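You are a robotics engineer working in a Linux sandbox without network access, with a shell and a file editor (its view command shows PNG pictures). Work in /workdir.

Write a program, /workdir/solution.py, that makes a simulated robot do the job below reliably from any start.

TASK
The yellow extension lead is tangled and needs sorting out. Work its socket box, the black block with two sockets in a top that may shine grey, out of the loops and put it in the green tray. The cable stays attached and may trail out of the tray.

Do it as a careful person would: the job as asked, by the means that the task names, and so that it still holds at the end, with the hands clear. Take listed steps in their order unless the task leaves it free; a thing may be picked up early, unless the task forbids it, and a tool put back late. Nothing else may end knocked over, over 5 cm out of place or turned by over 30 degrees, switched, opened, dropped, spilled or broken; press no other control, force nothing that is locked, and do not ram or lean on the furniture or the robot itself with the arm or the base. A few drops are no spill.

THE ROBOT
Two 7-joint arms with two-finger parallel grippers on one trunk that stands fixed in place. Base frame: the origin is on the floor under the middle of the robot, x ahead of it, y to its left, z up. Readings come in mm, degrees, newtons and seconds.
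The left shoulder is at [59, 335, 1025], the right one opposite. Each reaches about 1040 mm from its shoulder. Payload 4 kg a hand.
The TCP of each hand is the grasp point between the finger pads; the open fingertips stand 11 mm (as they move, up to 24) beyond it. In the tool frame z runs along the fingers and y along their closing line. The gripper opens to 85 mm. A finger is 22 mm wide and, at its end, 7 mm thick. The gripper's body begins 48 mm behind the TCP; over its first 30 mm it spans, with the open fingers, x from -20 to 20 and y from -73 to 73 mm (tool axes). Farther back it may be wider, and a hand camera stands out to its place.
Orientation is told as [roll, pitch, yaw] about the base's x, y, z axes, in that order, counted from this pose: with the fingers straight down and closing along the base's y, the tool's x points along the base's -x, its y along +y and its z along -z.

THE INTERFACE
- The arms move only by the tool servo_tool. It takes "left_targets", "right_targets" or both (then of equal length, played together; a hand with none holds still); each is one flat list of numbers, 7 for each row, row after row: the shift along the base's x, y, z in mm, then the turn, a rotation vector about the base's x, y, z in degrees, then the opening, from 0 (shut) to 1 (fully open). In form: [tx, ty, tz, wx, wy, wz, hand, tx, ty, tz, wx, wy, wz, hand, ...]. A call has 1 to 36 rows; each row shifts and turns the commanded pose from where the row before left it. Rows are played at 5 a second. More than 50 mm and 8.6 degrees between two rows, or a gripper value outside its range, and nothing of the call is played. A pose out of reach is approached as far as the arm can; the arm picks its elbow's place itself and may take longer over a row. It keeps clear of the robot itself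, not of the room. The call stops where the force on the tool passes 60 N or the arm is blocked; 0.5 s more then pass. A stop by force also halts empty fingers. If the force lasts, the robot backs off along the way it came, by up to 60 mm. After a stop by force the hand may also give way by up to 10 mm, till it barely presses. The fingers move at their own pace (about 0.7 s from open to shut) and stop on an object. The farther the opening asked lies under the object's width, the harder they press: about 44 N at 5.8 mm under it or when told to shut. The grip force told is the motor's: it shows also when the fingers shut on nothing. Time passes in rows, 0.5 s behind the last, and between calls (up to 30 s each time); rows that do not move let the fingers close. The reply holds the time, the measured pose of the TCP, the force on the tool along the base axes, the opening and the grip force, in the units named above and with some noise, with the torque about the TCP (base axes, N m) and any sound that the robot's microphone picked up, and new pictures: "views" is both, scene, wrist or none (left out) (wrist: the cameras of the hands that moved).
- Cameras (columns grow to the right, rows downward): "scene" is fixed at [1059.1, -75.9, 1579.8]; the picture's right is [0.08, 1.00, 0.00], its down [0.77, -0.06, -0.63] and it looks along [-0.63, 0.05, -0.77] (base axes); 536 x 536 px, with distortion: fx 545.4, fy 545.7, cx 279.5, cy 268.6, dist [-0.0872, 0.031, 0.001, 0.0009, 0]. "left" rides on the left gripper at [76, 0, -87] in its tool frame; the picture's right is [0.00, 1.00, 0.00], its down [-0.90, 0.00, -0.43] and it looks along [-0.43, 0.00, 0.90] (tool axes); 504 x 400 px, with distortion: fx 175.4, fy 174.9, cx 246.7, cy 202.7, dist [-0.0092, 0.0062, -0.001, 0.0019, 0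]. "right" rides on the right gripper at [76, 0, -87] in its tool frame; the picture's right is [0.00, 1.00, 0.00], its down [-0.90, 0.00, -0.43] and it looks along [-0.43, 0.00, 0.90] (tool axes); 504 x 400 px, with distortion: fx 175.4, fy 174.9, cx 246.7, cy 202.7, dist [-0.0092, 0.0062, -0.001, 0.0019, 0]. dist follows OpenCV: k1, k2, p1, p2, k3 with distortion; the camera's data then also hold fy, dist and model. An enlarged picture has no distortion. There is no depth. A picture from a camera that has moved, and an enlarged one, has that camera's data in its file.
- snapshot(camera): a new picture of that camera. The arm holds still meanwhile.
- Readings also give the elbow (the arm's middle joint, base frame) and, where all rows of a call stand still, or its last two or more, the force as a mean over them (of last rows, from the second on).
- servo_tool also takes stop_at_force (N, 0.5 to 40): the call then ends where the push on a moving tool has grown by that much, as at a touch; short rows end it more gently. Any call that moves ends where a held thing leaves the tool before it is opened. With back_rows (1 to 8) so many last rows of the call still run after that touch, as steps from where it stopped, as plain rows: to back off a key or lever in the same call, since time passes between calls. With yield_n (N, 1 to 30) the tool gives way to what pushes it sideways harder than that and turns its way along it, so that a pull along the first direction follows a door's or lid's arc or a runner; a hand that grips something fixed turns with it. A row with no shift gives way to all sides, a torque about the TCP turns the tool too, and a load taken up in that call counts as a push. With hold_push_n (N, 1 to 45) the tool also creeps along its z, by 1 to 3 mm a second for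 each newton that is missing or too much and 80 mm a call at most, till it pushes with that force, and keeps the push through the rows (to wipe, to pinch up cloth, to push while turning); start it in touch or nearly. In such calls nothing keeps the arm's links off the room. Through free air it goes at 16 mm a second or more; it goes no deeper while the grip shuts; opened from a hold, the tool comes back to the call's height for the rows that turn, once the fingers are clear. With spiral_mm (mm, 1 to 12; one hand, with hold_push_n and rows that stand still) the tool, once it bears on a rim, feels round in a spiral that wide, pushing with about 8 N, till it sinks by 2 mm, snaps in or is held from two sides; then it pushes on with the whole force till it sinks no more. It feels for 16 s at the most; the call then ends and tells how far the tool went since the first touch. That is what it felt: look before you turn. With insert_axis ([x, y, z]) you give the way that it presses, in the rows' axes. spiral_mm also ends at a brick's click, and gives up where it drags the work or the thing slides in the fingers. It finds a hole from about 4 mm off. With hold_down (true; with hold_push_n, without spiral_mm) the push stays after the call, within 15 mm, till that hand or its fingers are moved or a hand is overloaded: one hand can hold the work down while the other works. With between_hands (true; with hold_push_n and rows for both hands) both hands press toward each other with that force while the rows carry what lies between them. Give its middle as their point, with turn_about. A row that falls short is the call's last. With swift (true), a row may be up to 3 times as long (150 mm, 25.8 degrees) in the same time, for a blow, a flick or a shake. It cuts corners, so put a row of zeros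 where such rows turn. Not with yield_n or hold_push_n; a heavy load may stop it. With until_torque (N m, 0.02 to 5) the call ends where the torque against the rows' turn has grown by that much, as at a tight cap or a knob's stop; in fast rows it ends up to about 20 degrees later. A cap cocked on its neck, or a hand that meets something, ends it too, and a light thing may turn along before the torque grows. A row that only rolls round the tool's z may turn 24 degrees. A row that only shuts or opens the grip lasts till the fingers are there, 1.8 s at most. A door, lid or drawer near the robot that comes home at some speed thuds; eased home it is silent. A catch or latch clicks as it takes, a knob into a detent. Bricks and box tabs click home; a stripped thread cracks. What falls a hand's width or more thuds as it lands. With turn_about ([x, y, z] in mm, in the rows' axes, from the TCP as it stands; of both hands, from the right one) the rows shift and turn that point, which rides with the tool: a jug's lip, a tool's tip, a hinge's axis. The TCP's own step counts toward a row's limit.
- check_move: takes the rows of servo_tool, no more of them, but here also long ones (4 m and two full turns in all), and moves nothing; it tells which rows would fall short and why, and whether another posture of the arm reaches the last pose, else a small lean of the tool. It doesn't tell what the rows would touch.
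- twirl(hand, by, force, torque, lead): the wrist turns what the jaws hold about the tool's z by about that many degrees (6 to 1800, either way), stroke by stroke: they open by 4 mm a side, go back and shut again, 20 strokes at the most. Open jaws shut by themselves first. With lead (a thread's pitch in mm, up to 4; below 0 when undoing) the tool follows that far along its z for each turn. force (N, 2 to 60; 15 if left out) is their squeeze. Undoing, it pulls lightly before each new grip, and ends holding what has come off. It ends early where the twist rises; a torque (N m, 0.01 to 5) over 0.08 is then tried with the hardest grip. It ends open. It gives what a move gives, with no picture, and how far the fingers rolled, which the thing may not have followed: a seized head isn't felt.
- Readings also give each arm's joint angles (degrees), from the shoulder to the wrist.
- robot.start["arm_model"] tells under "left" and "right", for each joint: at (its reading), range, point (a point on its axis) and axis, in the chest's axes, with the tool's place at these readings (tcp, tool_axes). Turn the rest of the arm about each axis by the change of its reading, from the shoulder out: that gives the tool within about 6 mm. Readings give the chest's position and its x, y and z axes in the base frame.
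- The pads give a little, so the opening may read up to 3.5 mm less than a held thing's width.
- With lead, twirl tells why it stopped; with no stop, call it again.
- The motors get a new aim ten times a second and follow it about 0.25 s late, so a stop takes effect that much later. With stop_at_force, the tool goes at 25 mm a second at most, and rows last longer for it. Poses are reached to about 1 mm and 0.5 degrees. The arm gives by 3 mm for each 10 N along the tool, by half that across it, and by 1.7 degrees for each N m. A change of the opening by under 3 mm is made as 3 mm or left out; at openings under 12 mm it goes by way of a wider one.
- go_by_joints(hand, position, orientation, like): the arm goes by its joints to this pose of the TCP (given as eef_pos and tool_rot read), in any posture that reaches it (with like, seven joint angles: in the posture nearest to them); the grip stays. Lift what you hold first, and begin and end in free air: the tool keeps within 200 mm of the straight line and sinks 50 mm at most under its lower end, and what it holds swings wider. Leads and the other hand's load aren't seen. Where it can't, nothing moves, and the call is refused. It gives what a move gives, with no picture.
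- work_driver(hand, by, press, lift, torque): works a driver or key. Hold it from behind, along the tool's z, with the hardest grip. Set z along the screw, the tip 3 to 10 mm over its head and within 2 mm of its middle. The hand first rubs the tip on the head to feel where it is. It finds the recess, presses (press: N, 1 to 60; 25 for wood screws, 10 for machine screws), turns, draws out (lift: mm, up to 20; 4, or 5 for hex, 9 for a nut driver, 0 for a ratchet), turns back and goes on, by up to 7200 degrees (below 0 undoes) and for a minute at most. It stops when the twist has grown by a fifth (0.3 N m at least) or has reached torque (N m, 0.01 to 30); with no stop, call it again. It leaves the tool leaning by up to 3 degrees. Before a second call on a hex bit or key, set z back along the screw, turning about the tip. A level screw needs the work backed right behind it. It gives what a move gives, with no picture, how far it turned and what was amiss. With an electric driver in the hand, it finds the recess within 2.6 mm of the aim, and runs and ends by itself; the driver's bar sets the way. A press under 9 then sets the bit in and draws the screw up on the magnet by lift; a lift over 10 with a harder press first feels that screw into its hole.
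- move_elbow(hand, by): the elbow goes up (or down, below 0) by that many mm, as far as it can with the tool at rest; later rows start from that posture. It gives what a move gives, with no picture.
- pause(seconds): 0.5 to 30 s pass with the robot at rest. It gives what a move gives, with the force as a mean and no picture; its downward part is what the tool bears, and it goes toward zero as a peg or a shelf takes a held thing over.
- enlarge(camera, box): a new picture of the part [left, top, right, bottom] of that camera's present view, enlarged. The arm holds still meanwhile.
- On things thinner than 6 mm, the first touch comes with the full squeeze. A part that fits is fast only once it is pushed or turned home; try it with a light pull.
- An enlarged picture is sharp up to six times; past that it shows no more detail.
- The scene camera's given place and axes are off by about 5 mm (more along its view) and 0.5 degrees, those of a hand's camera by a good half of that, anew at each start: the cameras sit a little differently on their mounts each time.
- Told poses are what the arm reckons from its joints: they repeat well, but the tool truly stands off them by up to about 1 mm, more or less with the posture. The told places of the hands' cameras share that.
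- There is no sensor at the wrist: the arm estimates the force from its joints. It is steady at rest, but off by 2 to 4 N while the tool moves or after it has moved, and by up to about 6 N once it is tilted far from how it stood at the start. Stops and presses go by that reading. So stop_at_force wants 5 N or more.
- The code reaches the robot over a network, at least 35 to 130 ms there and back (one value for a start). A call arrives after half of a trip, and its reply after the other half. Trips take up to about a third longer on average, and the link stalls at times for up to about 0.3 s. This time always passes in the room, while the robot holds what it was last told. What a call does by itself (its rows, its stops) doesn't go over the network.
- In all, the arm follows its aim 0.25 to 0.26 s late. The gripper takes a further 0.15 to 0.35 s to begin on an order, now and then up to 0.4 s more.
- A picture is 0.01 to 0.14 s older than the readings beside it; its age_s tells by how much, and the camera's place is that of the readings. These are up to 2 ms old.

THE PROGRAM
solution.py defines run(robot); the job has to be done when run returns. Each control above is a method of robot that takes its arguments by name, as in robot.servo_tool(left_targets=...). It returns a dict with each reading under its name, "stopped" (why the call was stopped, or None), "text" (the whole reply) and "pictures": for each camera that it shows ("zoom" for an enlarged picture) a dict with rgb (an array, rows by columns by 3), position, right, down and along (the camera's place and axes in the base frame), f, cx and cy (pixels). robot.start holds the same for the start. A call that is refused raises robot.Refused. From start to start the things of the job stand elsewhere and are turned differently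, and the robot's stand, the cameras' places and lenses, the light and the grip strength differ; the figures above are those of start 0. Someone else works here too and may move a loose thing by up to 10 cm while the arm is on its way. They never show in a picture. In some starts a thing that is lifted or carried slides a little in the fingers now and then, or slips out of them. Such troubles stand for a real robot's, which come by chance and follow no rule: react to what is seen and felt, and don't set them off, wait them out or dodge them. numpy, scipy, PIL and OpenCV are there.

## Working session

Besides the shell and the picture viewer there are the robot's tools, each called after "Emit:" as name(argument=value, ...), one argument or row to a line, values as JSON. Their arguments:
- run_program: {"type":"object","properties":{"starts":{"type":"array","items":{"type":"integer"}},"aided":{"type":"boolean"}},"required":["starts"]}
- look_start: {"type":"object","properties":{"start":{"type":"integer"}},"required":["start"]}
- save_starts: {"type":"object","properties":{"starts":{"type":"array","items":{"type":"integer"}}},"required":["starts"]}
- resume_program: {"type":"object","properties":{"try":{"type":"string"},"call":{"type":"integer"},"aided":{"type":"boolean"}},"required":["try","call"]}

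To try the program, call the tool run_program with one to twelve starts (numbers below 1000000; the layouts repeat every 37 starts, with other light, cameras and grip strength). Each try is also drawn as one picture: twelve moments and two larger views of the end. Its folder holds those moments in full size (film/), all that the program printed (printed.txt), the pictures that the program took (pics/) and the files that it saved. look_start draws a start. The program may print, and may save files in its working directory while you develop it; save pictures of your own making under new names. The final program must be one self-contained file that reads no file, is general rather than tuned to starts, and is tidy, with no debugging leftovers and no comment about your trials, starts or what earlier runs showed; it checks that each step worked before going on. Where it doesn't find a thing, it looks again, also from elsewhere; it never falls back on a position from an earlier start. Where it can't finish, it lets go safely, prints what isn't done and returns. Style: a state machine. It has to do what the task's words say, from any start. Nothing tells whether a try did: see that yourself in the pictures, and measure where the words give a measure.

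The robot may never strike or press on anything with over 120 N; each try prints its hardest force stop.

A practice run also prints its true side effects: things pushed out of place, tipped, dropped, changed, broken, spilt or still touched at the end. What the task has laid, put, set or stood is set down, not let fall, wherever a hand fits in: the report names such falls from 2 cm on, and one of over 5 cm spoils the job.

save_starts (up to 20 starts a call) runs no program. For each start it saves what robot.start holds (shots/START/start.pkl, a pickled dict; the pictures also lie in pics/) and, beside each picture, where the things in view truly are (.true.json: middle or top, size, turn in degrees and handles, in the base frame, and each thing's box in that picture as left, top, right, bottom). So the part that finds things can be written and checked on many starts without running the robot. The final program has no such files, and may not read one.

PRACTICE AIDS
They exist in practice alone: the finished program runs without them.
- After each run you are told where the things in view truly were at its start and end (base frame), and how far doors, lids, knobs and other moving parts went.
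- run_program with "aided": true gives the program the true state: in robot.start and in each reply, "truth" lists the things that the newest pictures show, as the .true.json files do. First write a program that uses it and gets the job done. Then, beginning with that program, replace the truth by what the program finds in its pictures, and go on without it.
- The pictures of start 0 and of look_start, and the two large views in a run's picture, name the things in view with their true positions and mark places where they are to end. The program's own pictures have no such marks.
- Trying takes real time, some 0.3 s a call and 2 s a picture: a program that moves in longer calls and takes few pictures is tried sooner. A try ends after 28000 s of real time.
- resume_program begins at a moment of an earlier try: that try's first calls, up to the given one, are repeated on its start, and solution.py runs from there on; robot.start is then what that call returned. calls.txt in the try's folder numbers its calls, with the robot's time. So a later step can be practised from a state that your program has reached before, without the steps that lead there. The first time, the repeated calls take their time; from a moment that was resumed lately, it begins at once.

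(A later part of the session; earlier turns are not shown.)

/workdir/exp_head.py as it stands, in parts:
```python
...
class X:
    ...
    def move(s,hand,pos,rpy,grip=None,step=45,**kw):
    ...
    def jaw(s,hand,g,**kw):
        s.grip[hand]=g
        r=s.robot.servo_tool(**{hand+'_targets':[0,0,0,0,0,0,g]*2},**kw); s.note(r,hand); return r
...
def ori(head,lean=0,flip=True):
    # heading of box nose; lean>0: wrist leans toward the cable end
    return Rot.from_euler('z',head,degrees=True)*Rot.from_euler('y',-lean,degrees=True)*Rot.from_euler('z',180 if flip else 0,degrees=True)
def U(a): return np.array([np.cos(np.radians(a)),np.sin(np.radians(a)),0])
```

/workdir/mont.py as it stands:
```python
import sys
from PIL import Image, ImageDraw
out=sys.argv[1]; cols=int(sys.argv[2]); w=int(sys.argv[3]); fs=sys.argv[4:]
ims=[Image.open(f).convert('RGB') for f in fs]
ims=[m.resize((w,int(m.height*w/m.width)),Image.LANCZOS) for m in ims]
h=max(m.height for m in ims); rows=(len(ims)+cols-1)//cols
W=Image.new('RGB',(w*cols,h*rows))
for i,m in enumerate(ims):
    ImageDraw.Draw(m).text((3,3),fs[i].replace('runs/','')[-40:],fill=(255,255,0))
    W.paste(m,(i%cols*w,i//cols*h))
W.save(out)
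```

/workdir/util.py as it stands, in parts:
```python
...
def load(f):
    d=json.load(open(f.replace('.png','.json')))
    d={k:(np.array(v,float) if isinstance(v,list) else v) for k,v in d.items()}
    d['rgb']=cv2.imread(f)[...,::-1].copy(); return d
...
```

View /workdir/pics/m.png

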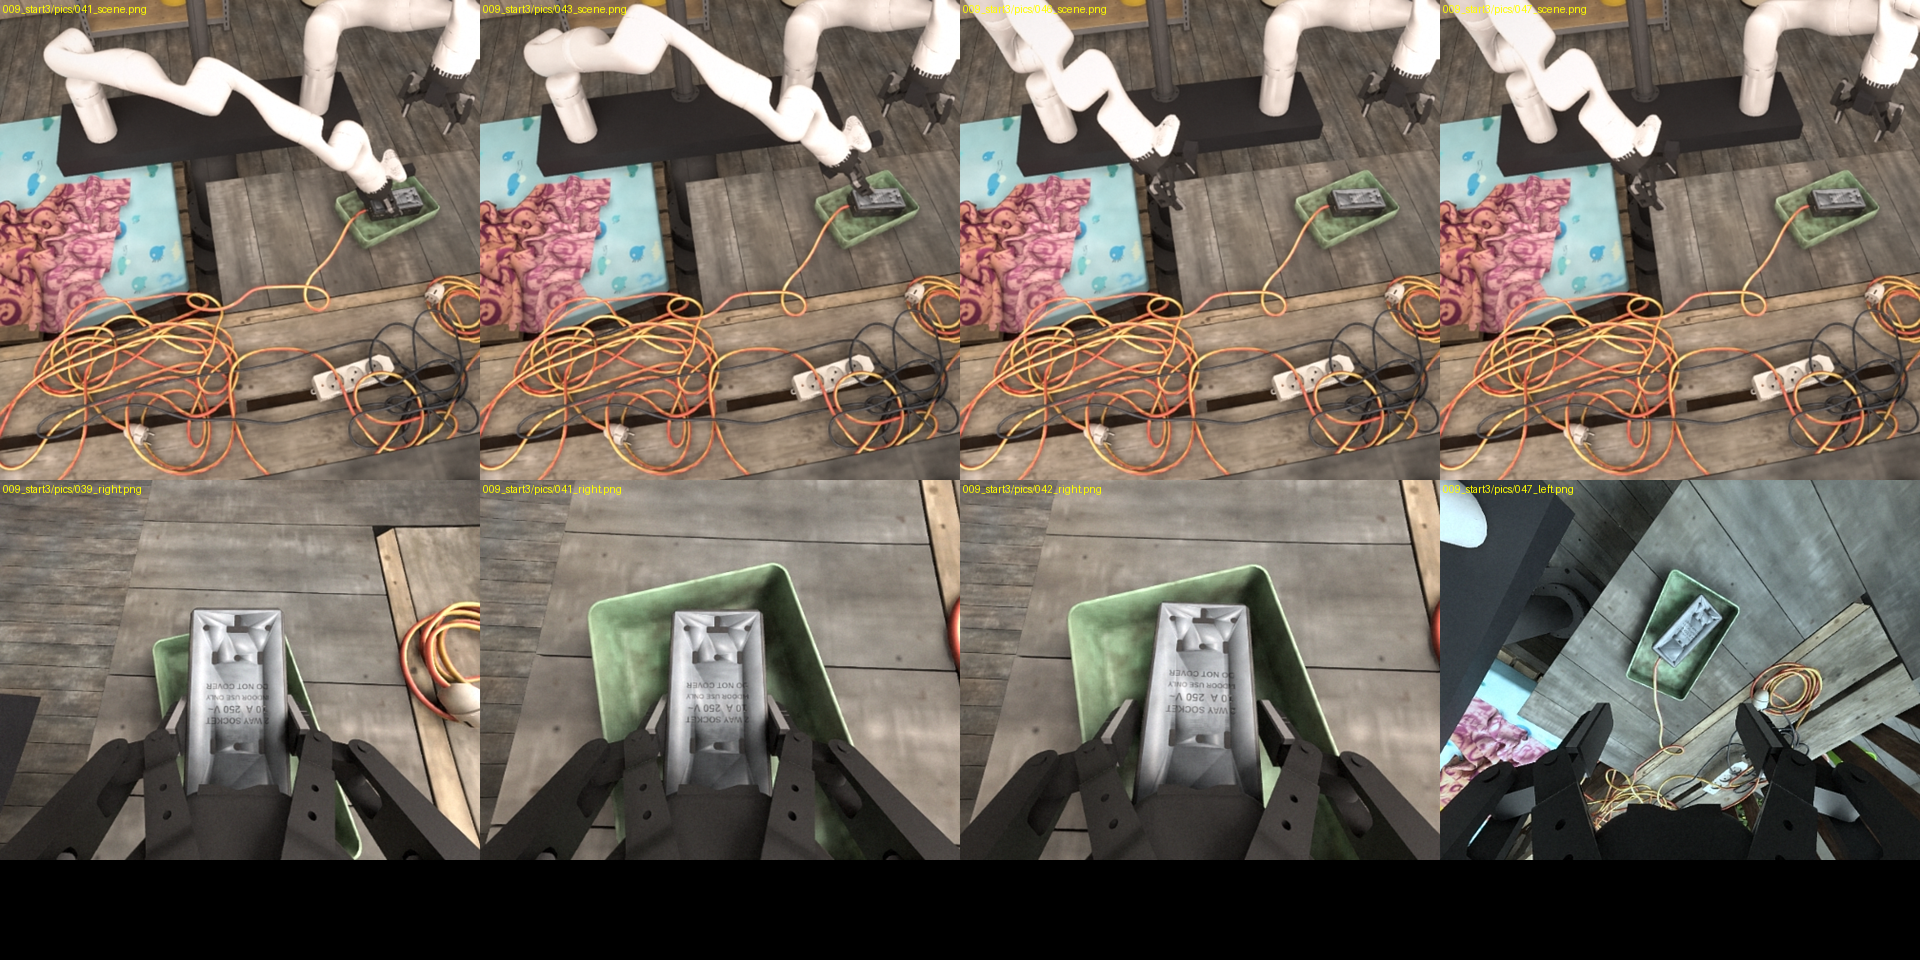

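```bash
cd /workdir; cat exp_head.py - > solution.py <<'E'
def run(robot):
    x=X(robot); log=[]
    def views():
        b=x.T['black socket box']; c=np.array(b['centre']); h=60
        for a,s in((-130,30),(-30,-45),(70,30)):
            r=x.move('right',np.array([c[0],c[1],870])+U(h)*a+U(h+90)*s,ori(h,25),views='wrist'); log.append(r)
        r=x.move('right',[500,-100,1000],ori(20,25),views='both'); log.append(r)
    h=110
    x.move('right',[560,170,830],ori(h,36))
    for k in range(2):
        R=Rot.from_rotvec(U(h)*-58,degrees=True)*ori(h,36)
        x.move('right',[560,170,830],R)
        x.move('right',[560,170,775],R,step=10,stop_at_force=8,views='both')
        x.jaw('right',1)
        x.move('right',np.array([560,170,785])+R.apply([0,0,90]),R,step=15)
        x.move('right',[500,120,900],ori(70,25))
        views()
        if k: break
        b=x.T['black socket box']; print(b); c=np.array(b['centre']); hh=b['yaw']+180
        x.move('right',c+[0,0,90],ori(hh,36))
        x.move('right',c+[0,0,14],ori(hh,36),step=10)
        x.jaw('right',0,views='wrist')
        x.move('right',c+[0,0,90],ori(hh,36),step=10)
    pickle.dump(log,open('log.pkl','wb'))
E
```

```text
(no output)
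```

Emit:
resume_program(
  try="008_start3",
  call=27,
  aided=true,
)

```text
start 3: the program ran to its end; ended at 110 s after 23 calls; force stops 0; side effects: black socket box was let fall 5 cm into its place; picture: runs/010_start3/film.png
truly, at the start (base frame, mm): black socket box middle [733.0, -224.0, 754.0], turned -157.0 degrees; pale green tray middle [474.0, 431.0, 742.0], turned -73.0 degrees; cream plug of the power strip middle [736.0, 465.0, 743.0], turned -139.0 degrees; long orange lead middle [772.0, -283.0, 730.0]
truly, at the end (base frame, mm): black socket box middle [625.0, 186.0, 740.0], turned -102.0 degrees; pale green tray middle [474.0, 431.0, 742.0], turned -73.0 degrees; cream plug of the power strip middle [736.0, 465.0, 742.0], turned -139.0 degrees; long orange lead middle [790.0, -240.0, 728.0]
7, -31.5, 43.9, 45.3]]
78.7 right None [[607.9, 246.5, 868.6], [0.0, 24.6, -120.1], [-1.0, 0.2, -0.9], 85.1, 0.1, [49.7, 61.0, 18.0, 44.7, -27.8, 53.8, 28.1]]
81.8 right None [[499.6, -99.8, 1000.3], [-0.1, 25.3, -159.9], [-0.7, 0.1, -0.8], 85.1, 0.0, [66.3, 15.0, 45.3, 108.2, -15.1, 36.4, 6.0]]
{'name': 'black socket box', 'centre': [598.0, 171.0, 740.0], 'size': [142.0, 66.0, 40.0], 'yaw': -97.0, 'tilt': 180, 'foot_top_z': [720.0, 760.0]}
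84.1 right None [[598.4, 172.1, 829.7], [-0.1, 35.6, -97.2], [-1.2, -1.8, -2.6], 85.1, 0.0, [30.4, 56.4, -3.2, 68.1, -40.8, 39.3, 79.8]]
87.1 right None [[597.8, 170.3, 753.5], [-0.1, 36.2, -97.2], [-1.0, -0.9, -0.2], 85.1, 0.1, [27.5, 63.5, -8.4, 69.5, -42.7, 31.4, 86.9]]
89.1 right None [[597.9, 170.1, 753.5], [-0.1, 36.2, -96.8], [-2.1, -0.3, 0.1], 65.9, 45.2, [27.5, 63.6, -8.5, 69.3, -42.5, 31.7, 87.1]]
91.4 right None [[598.1, 170.4, 830.3], [0.4, 36.1, -96.9], [-0.6, -0.3, -3.1], 65.5, 45.1, [29.8, 56.0, -4.0, 69.3, -41.3, 38.0, 81.0]]
     black socket box [598.0, 172.0, 791.0] -97.0 180
94.0 right stopped in row 8 (right hand): the held thing left the tool; the commanded pose is now the measured one [[559.4, 170.3, 830.7], [63.3, 18.1, -38.4], [0.0, -2.0, -1.5], 14.4, 0.8, [2.2, 73.4, -54.6, 105.3, 0.1, -34.8, 129.7]]
     black socket box [625.0, 186.0, 740.0] -102.0 180
96.8 right None [[559.9, 169.4, 774.8], [63.2, 18.1, -38.5], [-2.2, -0.4, -1.5], 0.0, 35.5, [2.4, 81.1, -53.1, 103.1, 6.0, -37.3, 130.1]]
98.5 right None [[559.8, 169.4, 775.1], [63.2, 18.1, -38.5], [-2.4, -0.7, -1.4], 85.1, 0.1, [2.4, 81.1, -53.0, 103.1, 6.0, -37.2, 130.0]]
100.5 right None [[520.2, 99.4, 823.7], [63.2, 18.1, -38.5], [-0.4, -0.8, -3.3], 85.1, 0.0, [-6.3, 74.1, -54.8, 118.8, 5.3, -42.0, 130.3]]
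     long orange lead [790.0, -240.0, 728.0] None None
103.5 right None [[499.7, 120.5, 899.2], [0.0, 25.3, -110.1], [-1.9, 0.2, -0.7], 85.1, 0.1, [57.8, 39.5, 30.5, 88.7, -49.8, 44.1, 66.4]]
104.5 right None [[535.2, 89.0, 870.7], [-0.4, 24.9, -120.1], [-2.3, -0.4, -1.7], 85.1, 0.1, [55.1, 42.0, 31.1, 90.3, -52.7, 39.9, 63.2]]
105.8 right None [[648.6, 136.7, 869.0], [0.2, 24.7, -119.8], [-1.4, -1.5, -1.7], 85.1, 0.1, [48.2, 56.9, 34.3, 59.1, -49.9, 54.5, 51.8]]
107.2 right None [[633.6, 262.2, 869.1], [0.1, 25.0, -120.0], [-0.4, -0.1, -1.0], 85.1, 0.1, [51.5, 68.1, 36.2, 32.1, -45.7, 63.2, 30.2]]
110.0 right None [[498.6, -100.3, 1000.4], [-0.1, 25.4, -160.0], [0.4, -0.9, -0.5], 85.1, 0.1, [81.1, 20.5, 67.5, 108.8, -30.8, 40.3, 20.6]]
```

```bash
cd /workdir; R=$(ls -d runs/* | tail -1); python3 mont.py pics/m.png 4 480 $(ls $R/pics/*right.png | tail -11) $(ls $R/pics/*scene.png | tail -1)
```

```text
(no output)
```

View /workdir/pics/m.png

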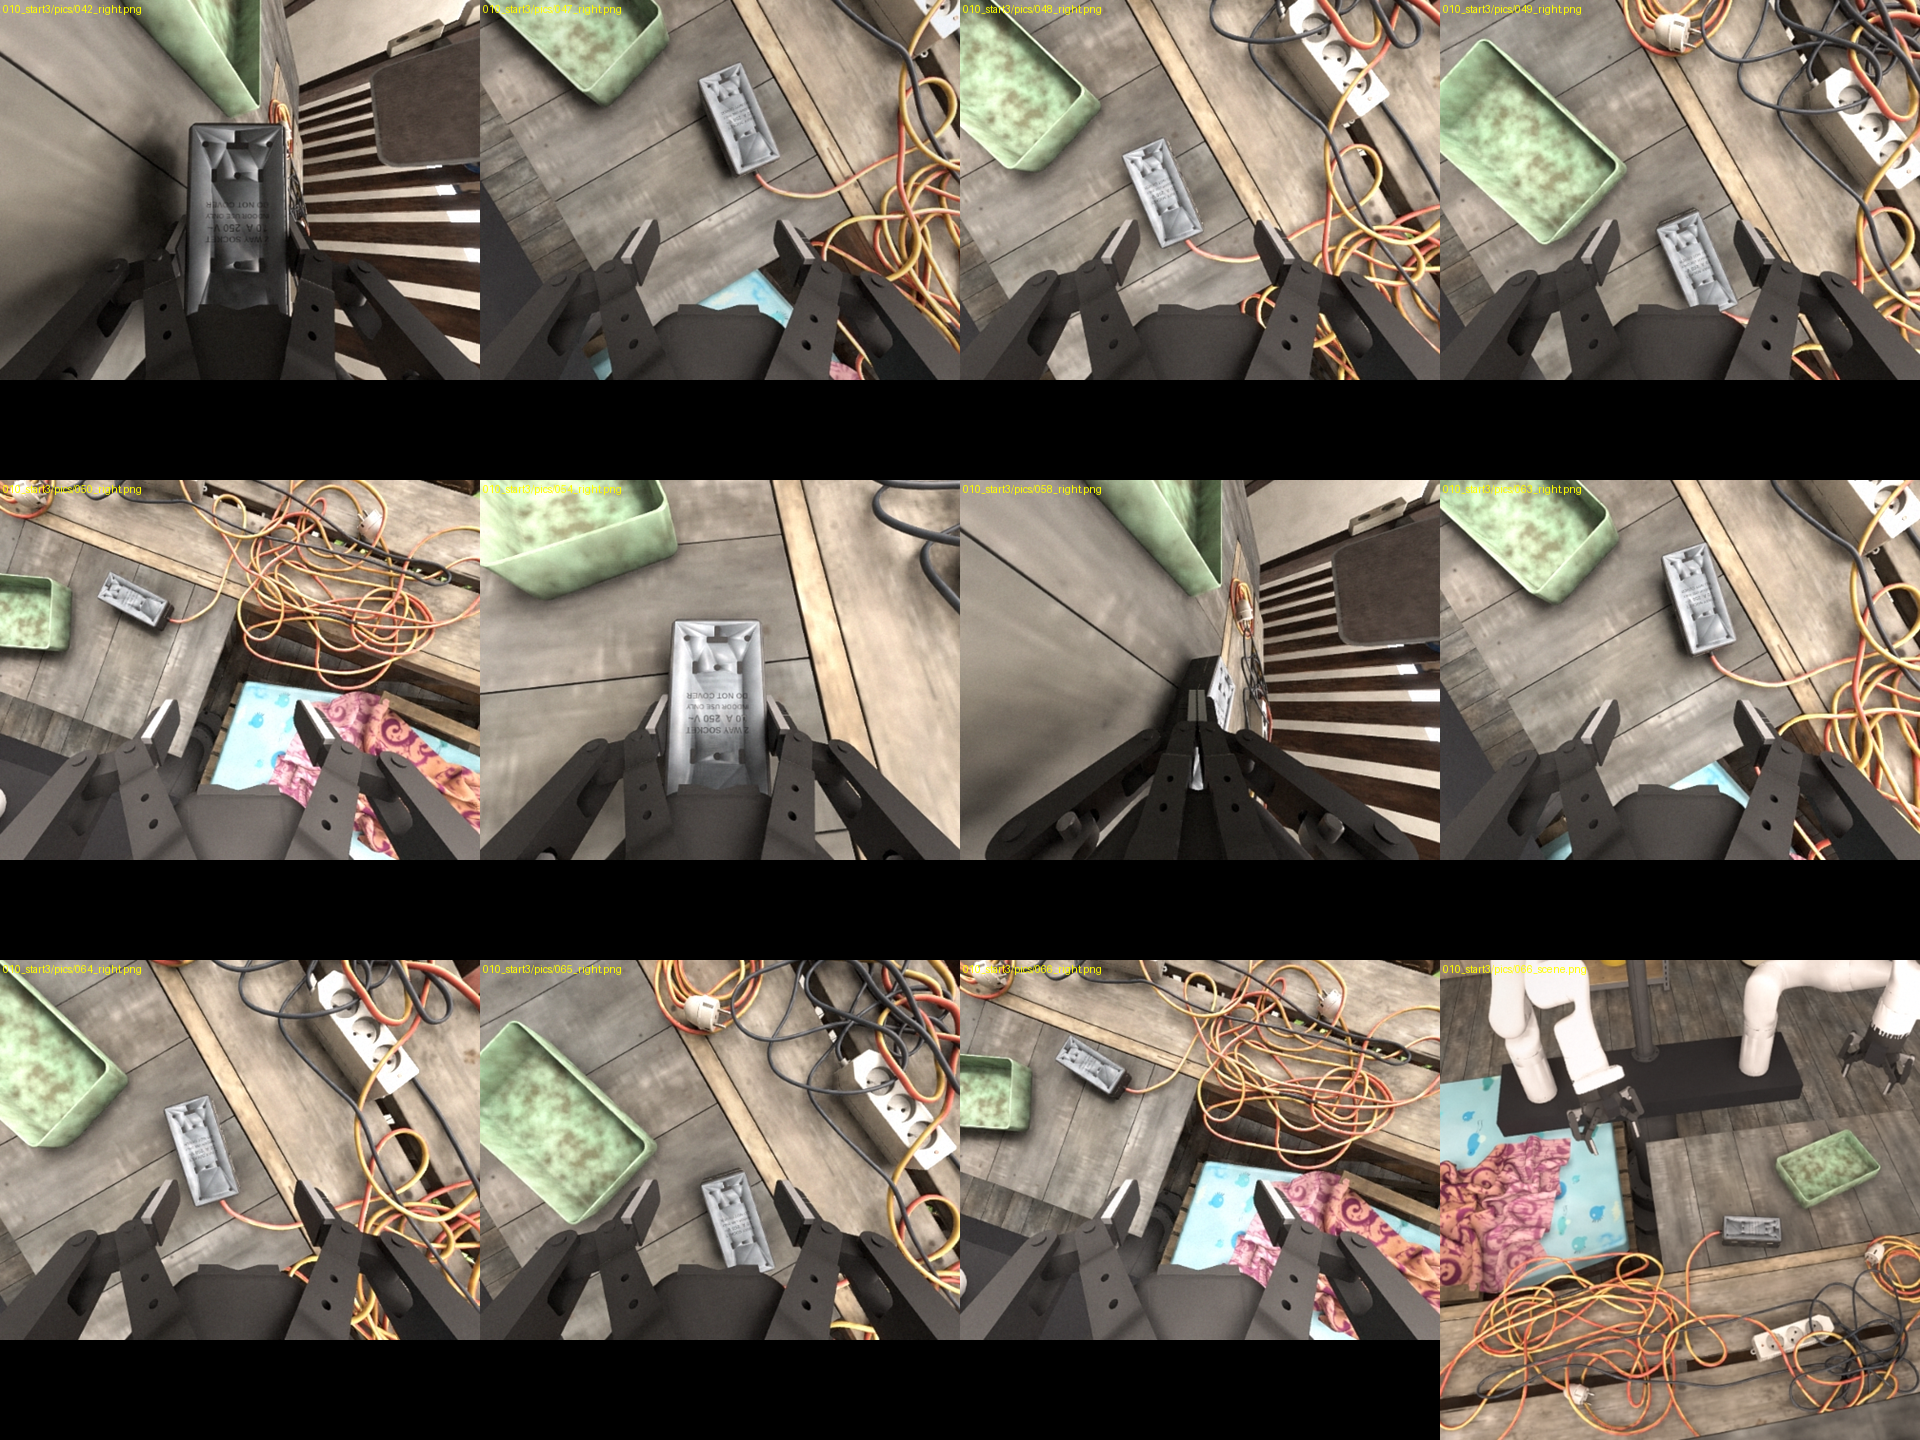

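```bash
cd /workdir; for r in 007 008 010; do echo == $r; grep -E "right|black" runs/${r}_start3/printed.txt | cut -c1-150 | sed -n '1,200p' | awk '{print}' | (if [ $r = 010 ]; then head -16; else sed -n '16,32p'; fi); done
```

```text
== 007
21.7 right None [[830.4, -209.4, 850.0], [24.7, 3.5, -74.2], [-1.1, 0.3, -2.2], 34.0, 0.1, [-1.4, 60.7, -20.4, 51.2, 14.1, 46.1, 92.3]]
     black socket box [734.0, -224.0, 754.0] -157.0 179
24.4 right None [[668.3, -251.2, 868.7], [0.1, 25.1, -157.1], [0.2, 0.7, 2.2], 85.1, 0.1, [-0.3, 37.5, -5.3, 94.6, -11.7, 24.7, 29.2]]
     black socket box [733.0, -225.0, 754.0] -157.0 177
25.6 right None [[733.7, -225.5, 819.5], [-0.2, 29.5, -156.7], [-1.4, 0.5, -0.5], 85.1, 0.1, [-0.1, 48.1, -7.9, 86.5, -12.4, 18.2, 30.5]]
27.4 right None [[736.8, -218.8, 775.8], [-0.8, 31.0, -157.2], [-2.3, 3.9, 18.1], 86.6, 4.3, [-1.7, 53.1, -10.9, 87.7, -12.3, 10.9, 31.8]]
     black socket box [734.0, -224.0, 753.0] -157.0 179
29.4 right stopped in row 1 (right hand): the held thing left the tool; the commanded pose is now the measured one [[737.2, -218.0, 780.5], [-1.7, 31.
     black socket box [735.0, -222.0, 754.0] -157.0 176
32.2 right None [[714.7, -232.5, 858.2], [0.4, 29.8, -156.9], [2.2, 1.8, -2.4], 67.3, 45.8, [-0.4, 42.3, -7.6, 90.1, -11.4, 19.8, 28.8]]
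     black socket box [712.0, -236.0, 828.0] -160.0 168
34.1 right None [[712.7, -165.3, 869.7], [0.2, 29.8, -110.2], [-0.7, -1.3, -3.1], 67.3, 46.0, [-12.6, 54.7, -31.4, 68.0, -2.2, 48.5, 67.2]]
     black socket box [713.0, -169.0, 839.0] -113.0 168
36.1 right None [[703.0, -74.8, 850.1], [-0.2, 30.0, -80.1], [-1.3, -4.7, -3.9], 67.3, 45.3, [-1.8, 68.0, -36.2, 42.3, 3.4, 72.6, 86.0]]
     black socket box [705.0, -78.0, 820.0] -82.0 168
38.8 right None [[640.2, 59.4, 830.6], [0.2, 30.0, -79.6], [2.3, -2.1, -1.2], 66.2, 44.0, [8.5, 65.3, -35.3, 53.4, 3.0, 58.6, 76.1]]
     black socket box [642.0, 56.0, 799.0] -82.0 168
== 008
34.2 right None [[707.8, -234.0, 759.6], [-0.2, 40.1, -157.0], [-2.7, 0.2, 0.3], 85.1, 0.1, [-15.4, 56.6, -27.0, 102.1, -15.1, -12.4, 46.0]]
36.3 right None [[707.6, -234.1, 759.6], [-0.2, 40.1, -157.0], [-2.7, 0.2, 0.6], 66.2, 44.8, [-15.4, 56.6, -27.0, 102.1, -15.1, -12.4, 46.0]]
38.3 right None [[689.3, -241.4, 805.2], [-0.1, 0.1, -156.9], [-1.1, -0.7, -1.3], 66.2, 45.3, [12.9, 57.1, 11.8, 59.5, -11.1, 64.3, 21.6]]
     black socket box [693.0, -240.0, 794.0] -157.0 146
40.3 right None [[680.6, -246.3, 859.9], [-0.1, 0.2, -157.0], [-0.3, -0.7, -3.6], 66.2, 45.3, [12.7, 52.2, 11.9, 59.4, -10.2, 69.1, 21.4]]
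     black socket box [684.0, -245.0, 849.0] -157.0 146
42.0 right None [[697.8, -237.6, 879.8], [0.2, 39.5, -157.1], [-2.3, -0.3, -1.7], 65.9, 45.7, [-10.9, 39.2, -19.5, 102.3, -30.1, 3.4, 51.9]]
     black socket box [707.0, -233.0, 874.0] -157.0 175
43.8 right None [[697.4, -169.6, 870.3], [0.3, 40.3, -109.7], [0.5, -0.9, -1.9], 65.9, 44.6, [-22.3, 56.2, -38.8, 77.1, -10.4, 40.0, 79.6]]
     black socket box [700.0, -160.0, 864.0] -110.0 171
45.8 right None [[687.2, -80.1, 849.6], [-0.3, 40.0, -80.2], [1.2, -2.6, -3.2], 65.9, 44.7, [-8.3, 68.9, -39.4, 49.1, -3.9, 68.8, 92.7]]
     black socket box [685.0, -70.0, 844.0] -80.0 171
48.4 right None [[640.3, 59.9, 830.1], [-0.2, 40.0, -80.3], [-1.5, -2.0, -3.3], 65.9, 44.5, [2.8, 67.9, -39.0, 56.6, -4.8, 54.8, 84.7]]
     black socket box [638.0, 70.0, 824.0] -80.0 171
50.8 right None [[579.6, 179.7, 830.5], [0.4, 39.7, -79.5], [-2.8, -1.9, -2.0], 65.9, 45.3, [14.8, 66.4, -37.5, 59.2, -5.1, 45.9, 75.9]]
     black socket box [577.0, 190.0, 824.0] -80.0 171
53.3 right None [[540.0, 300.0, 828.7], [0.1, 40.2, -90.1], [-1.1, -1.6, -2.3], 65.9, 44.7, [30.0, 65.8, -30.2, 57.1, -6.7, 34.0, 57.7]]
== 010
60.0 right None [[500.7, 418.6, 829.5], [0.1, 45.5, -100.0], [-1.7, -0.7, -1.2], 65.9, 45.0, [45.0, 68.9, -22.3, 49.9, -7.1, 23.2, 39.6]]
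     black socket box [502.0, 429.0, 825.0] -100.0 169
61.9 right None [[560.7, 170.1, 831.1], [0.0, 35.7, -70.2], [-0.7, -2.1, -0.6], 65.9, 44.8, [17.0, 66.9, -36.9, 54.0, -1.7, 56.2, 79.6]]
     black socket box [557.0, 178.0, 821.0] -70.0 175
64.3 right None [[558.8, 170.2, 829.6], [62.9, 18.1, -38.6], [-1.3, -1.1, -4.7], 65.9, 44.4, [10.6, 64.4, -38.3, 105.6, 13.8, -36.3, 102.7]]
     black socket box [563.0, 182.0, 824.0] -66.0 122
67.8 right None [[560.4, 170.7, 776.1], [63.5, 18.1, -38.2], [-2.6, -0.8, -3.5], 65.9, 44.8, [11.4, 71.7, -36.3, 103.2, 18.2, -40.7, 103.0]]
     black socket box [565.0, 183.0, 771.0] -66.0 122
69.4 right None [[560.4, 170.7, 776.2], [63.5, 18.1, -38.2], [-0.7, 1.1, -2.6], 85.1, 0.0, [11.4, 71.7, -36.3, 103.2, 18.2, -40.7, 103.0]]
     black socket box [598.0, 171.0, 740.0] -97.0 180
71.3 right None [[520.1, 99.2, 823.2], [63.5, 18.1, -38.3], [-2.0, -0.5, -2.3], 85.1, 0.0, [3.5, 63.7, -37.3, 119.2, 19.6, -46.0, 103.4]]
73.9 right None [[500.0, 119.8, 899.6], [-0.8, 25.0, -110.2], [0.7, 0.1, -0.2], 85.1, 0.0, [45.2, 37.5, 10.1, 87.5, -32.7, 38.4, 54.6]]
75.6 right None [[506.1, 73.9, 870.1], [0.4, 25.1, -119.8], [0.3, 1.0, -0.1], 85.1, 0.1, [44.5, 36.2, 10.9, 97.2, -35.3, 27.8, 51.9]]
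77.5 right None [[622.1, 123.1, 872.0], [0.0, 25.1, -119.9], [-0.5, 2.5, -0.4], 85.1, 0.0, [41.0, 50.1, 13.9, 67.7, -31.5, 43.9, 45.3]]
78.7 right None [[607.9, 246.5, 868.6], [0.0, 24.6, -120.1], [-1.0, 0.2, -0.9], 85.1, 0.1, [49.7, 61.0, 18.0, 44.7, -27.8, 53.8, 28.1]]
81.8 right None [[499.6, -99.8, 1000.3], [-0.1, 25.3, -159.9], [-0.7, 0.1, -0.8], 85.1, 0.0, [66.3, 15.0, 45.3, 108.2, -15.1, 36.4, 6.0]]
```

```bash
cd /workdir; python3 mont.py pics/m.png 5 390 $(for s in $(seq 0 19); do echo shots/$s/pics/000_left.png; done); python3 mont.py pics/m2.png 5 390 $(for s in $(seq 0 19); do echo shots/$s/pics/000_right.png; done); python3 - <<'E'
import pickle
for s in range(20):
    st=pickle.load(open(f'shots/{s}/start.pkl','rb'))
    p=st['pictures']['right']
    print(s,st['left_tool_rot'],st['right_tool_rot'],st['left_joint angles'],st['right_joint angles'],p['f'],p['rgb'].shape,(p['position']-st['right_eef_pos']).round(),p['along'].round(2),st['chest position'][2])
E
```

```text
0 [0.0, 0.0, -0.1] [0.0, 0.0, -0.1] [-10.3, 25.7, -35.2, 89.4, 15.5, 69.9, 152.4] [-37.8, 34.8, -79.5, 86.1, 34.2, 87.2, 138.7] 175.4 (400, 504, 3) [-75.  -1.  88.] [ 0.43 -0.   -0.9 ] 1024.7
1 [0.0, 0.0, 0.0] [0.0, 0.0, -0.1] [-38.8, 48.2, -80.2, 83.2, 47.4, 87.2, 140.5] [-2.9, 19.4, -41.7, 81.3, 12.9, 84.1, 141.6] 175.4 (400, 504, 3) [-75.  -1.  88.] [ 0.43  0.   -0.9 ] 1024.7
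2 [0.0, 0.0, -0.1] [0.0, -0.1, 0.0] [-6.5, 28.1, -34.2, 87.8, 16.4, 69.2, 149.6] [-42.2, 38.2, -84.8, 91.3, 38.1, 85.7, 135.6] 175.4 (400, 504, 3) [-75.  -1.  88.] [ 0.43 -0.   -0.9 ] 1024.7
3 [0.0, 0.0, 0.0] [0.3, 0.0, 0.0] [-30.1, 43.0, -74.1, 79.2, 41.0, 87.3, 139.0] [-1.6, 32.6, -40.3, 75.1, 20.6, 79.4, 142.1] 175.4 (400, 504, 3) [-75.  -1.  88.] [ 0.43  0.   -0.9 ] 1024.9
4 [-0.1, -0.1, 0.0] [0.1, 0.0, 0.0] [-37.5, 28.3, -69.3, 88.0, 26.6, 82.0, 146.7] [-2.6, 30.3, -37.9, 76.7, 18.4, 79.1, 145.0] 175.4 (400, 504, 3) [-75.  -1.  88.] [ 0.43 -0.   -0.9 ] 1024.8
5 [0.0, 0.0, -0.1] [0.2, 0.0, 0.2] [-4.2, 21.2, -25.0, 83.2, 9.0, 77.6, 158.9] [-32.6, 21.4, -72.7, 89.8, 20.3, 83.8, 139.1] 175.4 (400, 504, 3) [-75.  -1.  88.] [ 0.43  0.   -0.9 ] 1024.8
6 [-0.1, -0.1, 0.1] [0.0, -0.1, 0.0] [-1.6, 16.0, -33.5, 88.0, 8.9, 78.6, 147.2] [-8.9, 30.2, -46.4, 76.0, 21.6, 82.6, 143.8] 175.4 (400, 504, 3) [-75.  -1.  88.] [ 0.43  0.   -0.9 ] 1024.7
7 [0.1, 0.0, -0.1] [0.0, 0.0, 0.0] [-22.6, 23.8, -49.5, 84.5, 18.2, 80.1, 152.5] [-2.5, 19.3, -40.8, 81.6, 12.6, 83.7, 141.8] 175.4 (400, 504, 3) [-75.  -1.  88.] [ 0.43  0.   -0.9 ] 1024.9
8 [0.0, -0.1, 0.0] [-0.1, -0.1, 0.1] [-8.7, 26.9, -39.8, 79.5, 17.1, 79.7, 148.9] [-22.1, 30.9, -58.2, 84.7, 26.5, 79.1, 142.6] 175.4 (400, 504, 3) [-75.  -1.  88.] [ 0.43 -0.   -0.9 ] 1024.7
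9 [0.0, 0.1, 0.0] [-0.1, 0.0, 0.0] [-14.6, 28.3, -42.8, 90.3, 20.1, 69.4, 148.1] [-28.2, 29.7, -64.5, 83.0, 26.8, 83.9, 144.0] 175.4 (400, 504, 3) [-75.  -0.  88.] [ 0.43 -0.   -0.9 ] 1024.8
10 [0.0, 0.0, 0.0] [0.0, 0.0, 0.1] [-9.6, 27.0, -37.4, 86.6, 16.8, 72.1, 150.0] [-47.4, 5.4, -0.9, 96.0, 0.1, 78.6, -133.3] 175.4 (400, 504, 3) [-75.  -1.  88.] [ 0.43  0.   -0.9 ] 1024.7
11 [0.0, -0.1, 0.0] [0.0, -0.1, 0.0] [37.3, 35.2, 60.7, 83.4, -30.9, 79.2, -155.4] [-27.3, 24.3, 15.2, 82.8, -6.5, 73.7, -136.9] 175.4 (400, 504, 3) [-75.  -0.  88.] [ 0.43 -0.   -0.9 ] 1024.9
12 [0.0, 0.0, -0.1] [0.1, -0.2, -0.1] [11.4, 20.9, -26.8, 80.1, 9.4, 81.2, 142.0] [-33.9, 32.1, -74.4, 82.1, 30.8, 88.3, 141.2] 175.4 (400, 504, 3) [-75.  -1.  88.] [ 0.43  0.   -0.9 ] 1024.6
13 [0.0, 0.0, -0.1] [0.1, -0.1, -0.1] [-2.6, 20.1, -21.8, 83.0, 7.4, 78.4, 160.6] [-8.4, 31.3, -44.9, 79.9, 22.0, 77.7, 142.9] 175.4 (400, 504, 3) [-75.  -1.  88.] [ 0.43  0.   -0.9 ] 1024.8
14 [0.0, 0.0, 0.0] [0.1, -0.2, 0.0] [-1.4, 14.9, -32.2, 86.9, 8.0, 80.6, 148.8] [-26.9, 31.2, -64.5, 84.0, 28.2, 82.2, 141.9] 175.4 (400, 504, 3) [-75.  -1.  88.] [ 0.43  0.   -0.9 ] 1024.7
15 [0.0, 0.0, 0.0] [0.0, 0.0, -0.1] [-17.0, 24.4, -46.5, 78.8, 17.5, 84.2, 151.4] [1.9, 32.8, -37.0, 73.2, 19.4, 80.1, 142.2] 175.4 (400, 504, 3) [-75.  -0.  88.] [ 0.43  0.   -0.9 ] 1024.9
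16 [0.0, 0.0, 0.0] [0.0, 0.0, -0.1] [-11.2, 25.5, -39.7, 82.2, 16.3, 78.1, 150.9] [-37.9, 34.9, -79.6, 86.3, 34.3, 87.1, 138.5] 175.4 (400, 504, 3) [-75.  -1.  88.] [ 0.43 -0.   -0.9 ] 1024.8
17 [0.0, 0.0, -0.1] [0.1, -0.2, -0.1] [3.1, 31.3, -29.1, 81.1, 15.5, 71.5, 146.4] [-36.2, 39.3, -66.6, 81.6, 35.9, 81.9, 149.8] 175.4 (400, 504, 3) [-75.  -1.  88.] [ 0.43  0.   -0.9 ] 1024.7
18 [0.0, 0.0, 0.0] [0.1, 0.0, 0.0] [-1.6, 21.4, -23.3, 79.3, 8.4, 81.0, 158.4] [-22.5, 32.8, -62.1, 83.1, 29.0, 81.3, 139.9] 175.4 (400, 504, 3) [-75.  -1.  88.] [ 0.43 -0.   -0.9 ] 1024.6
19 [-0.1, -0.1, -0.1] [0.0, 0.0, -0.1] [24.3, 19.1, -25.6, 86.8, 8.4, 75.8, 129.4] [41.3, 20.2, 66.2, 95.1, -18.9, 77.2, -152.2] 175.4 (400, 504, 3) [-75.  -0.  88.] [ 0.43 -0.   -0.9 ] 1024.8
```

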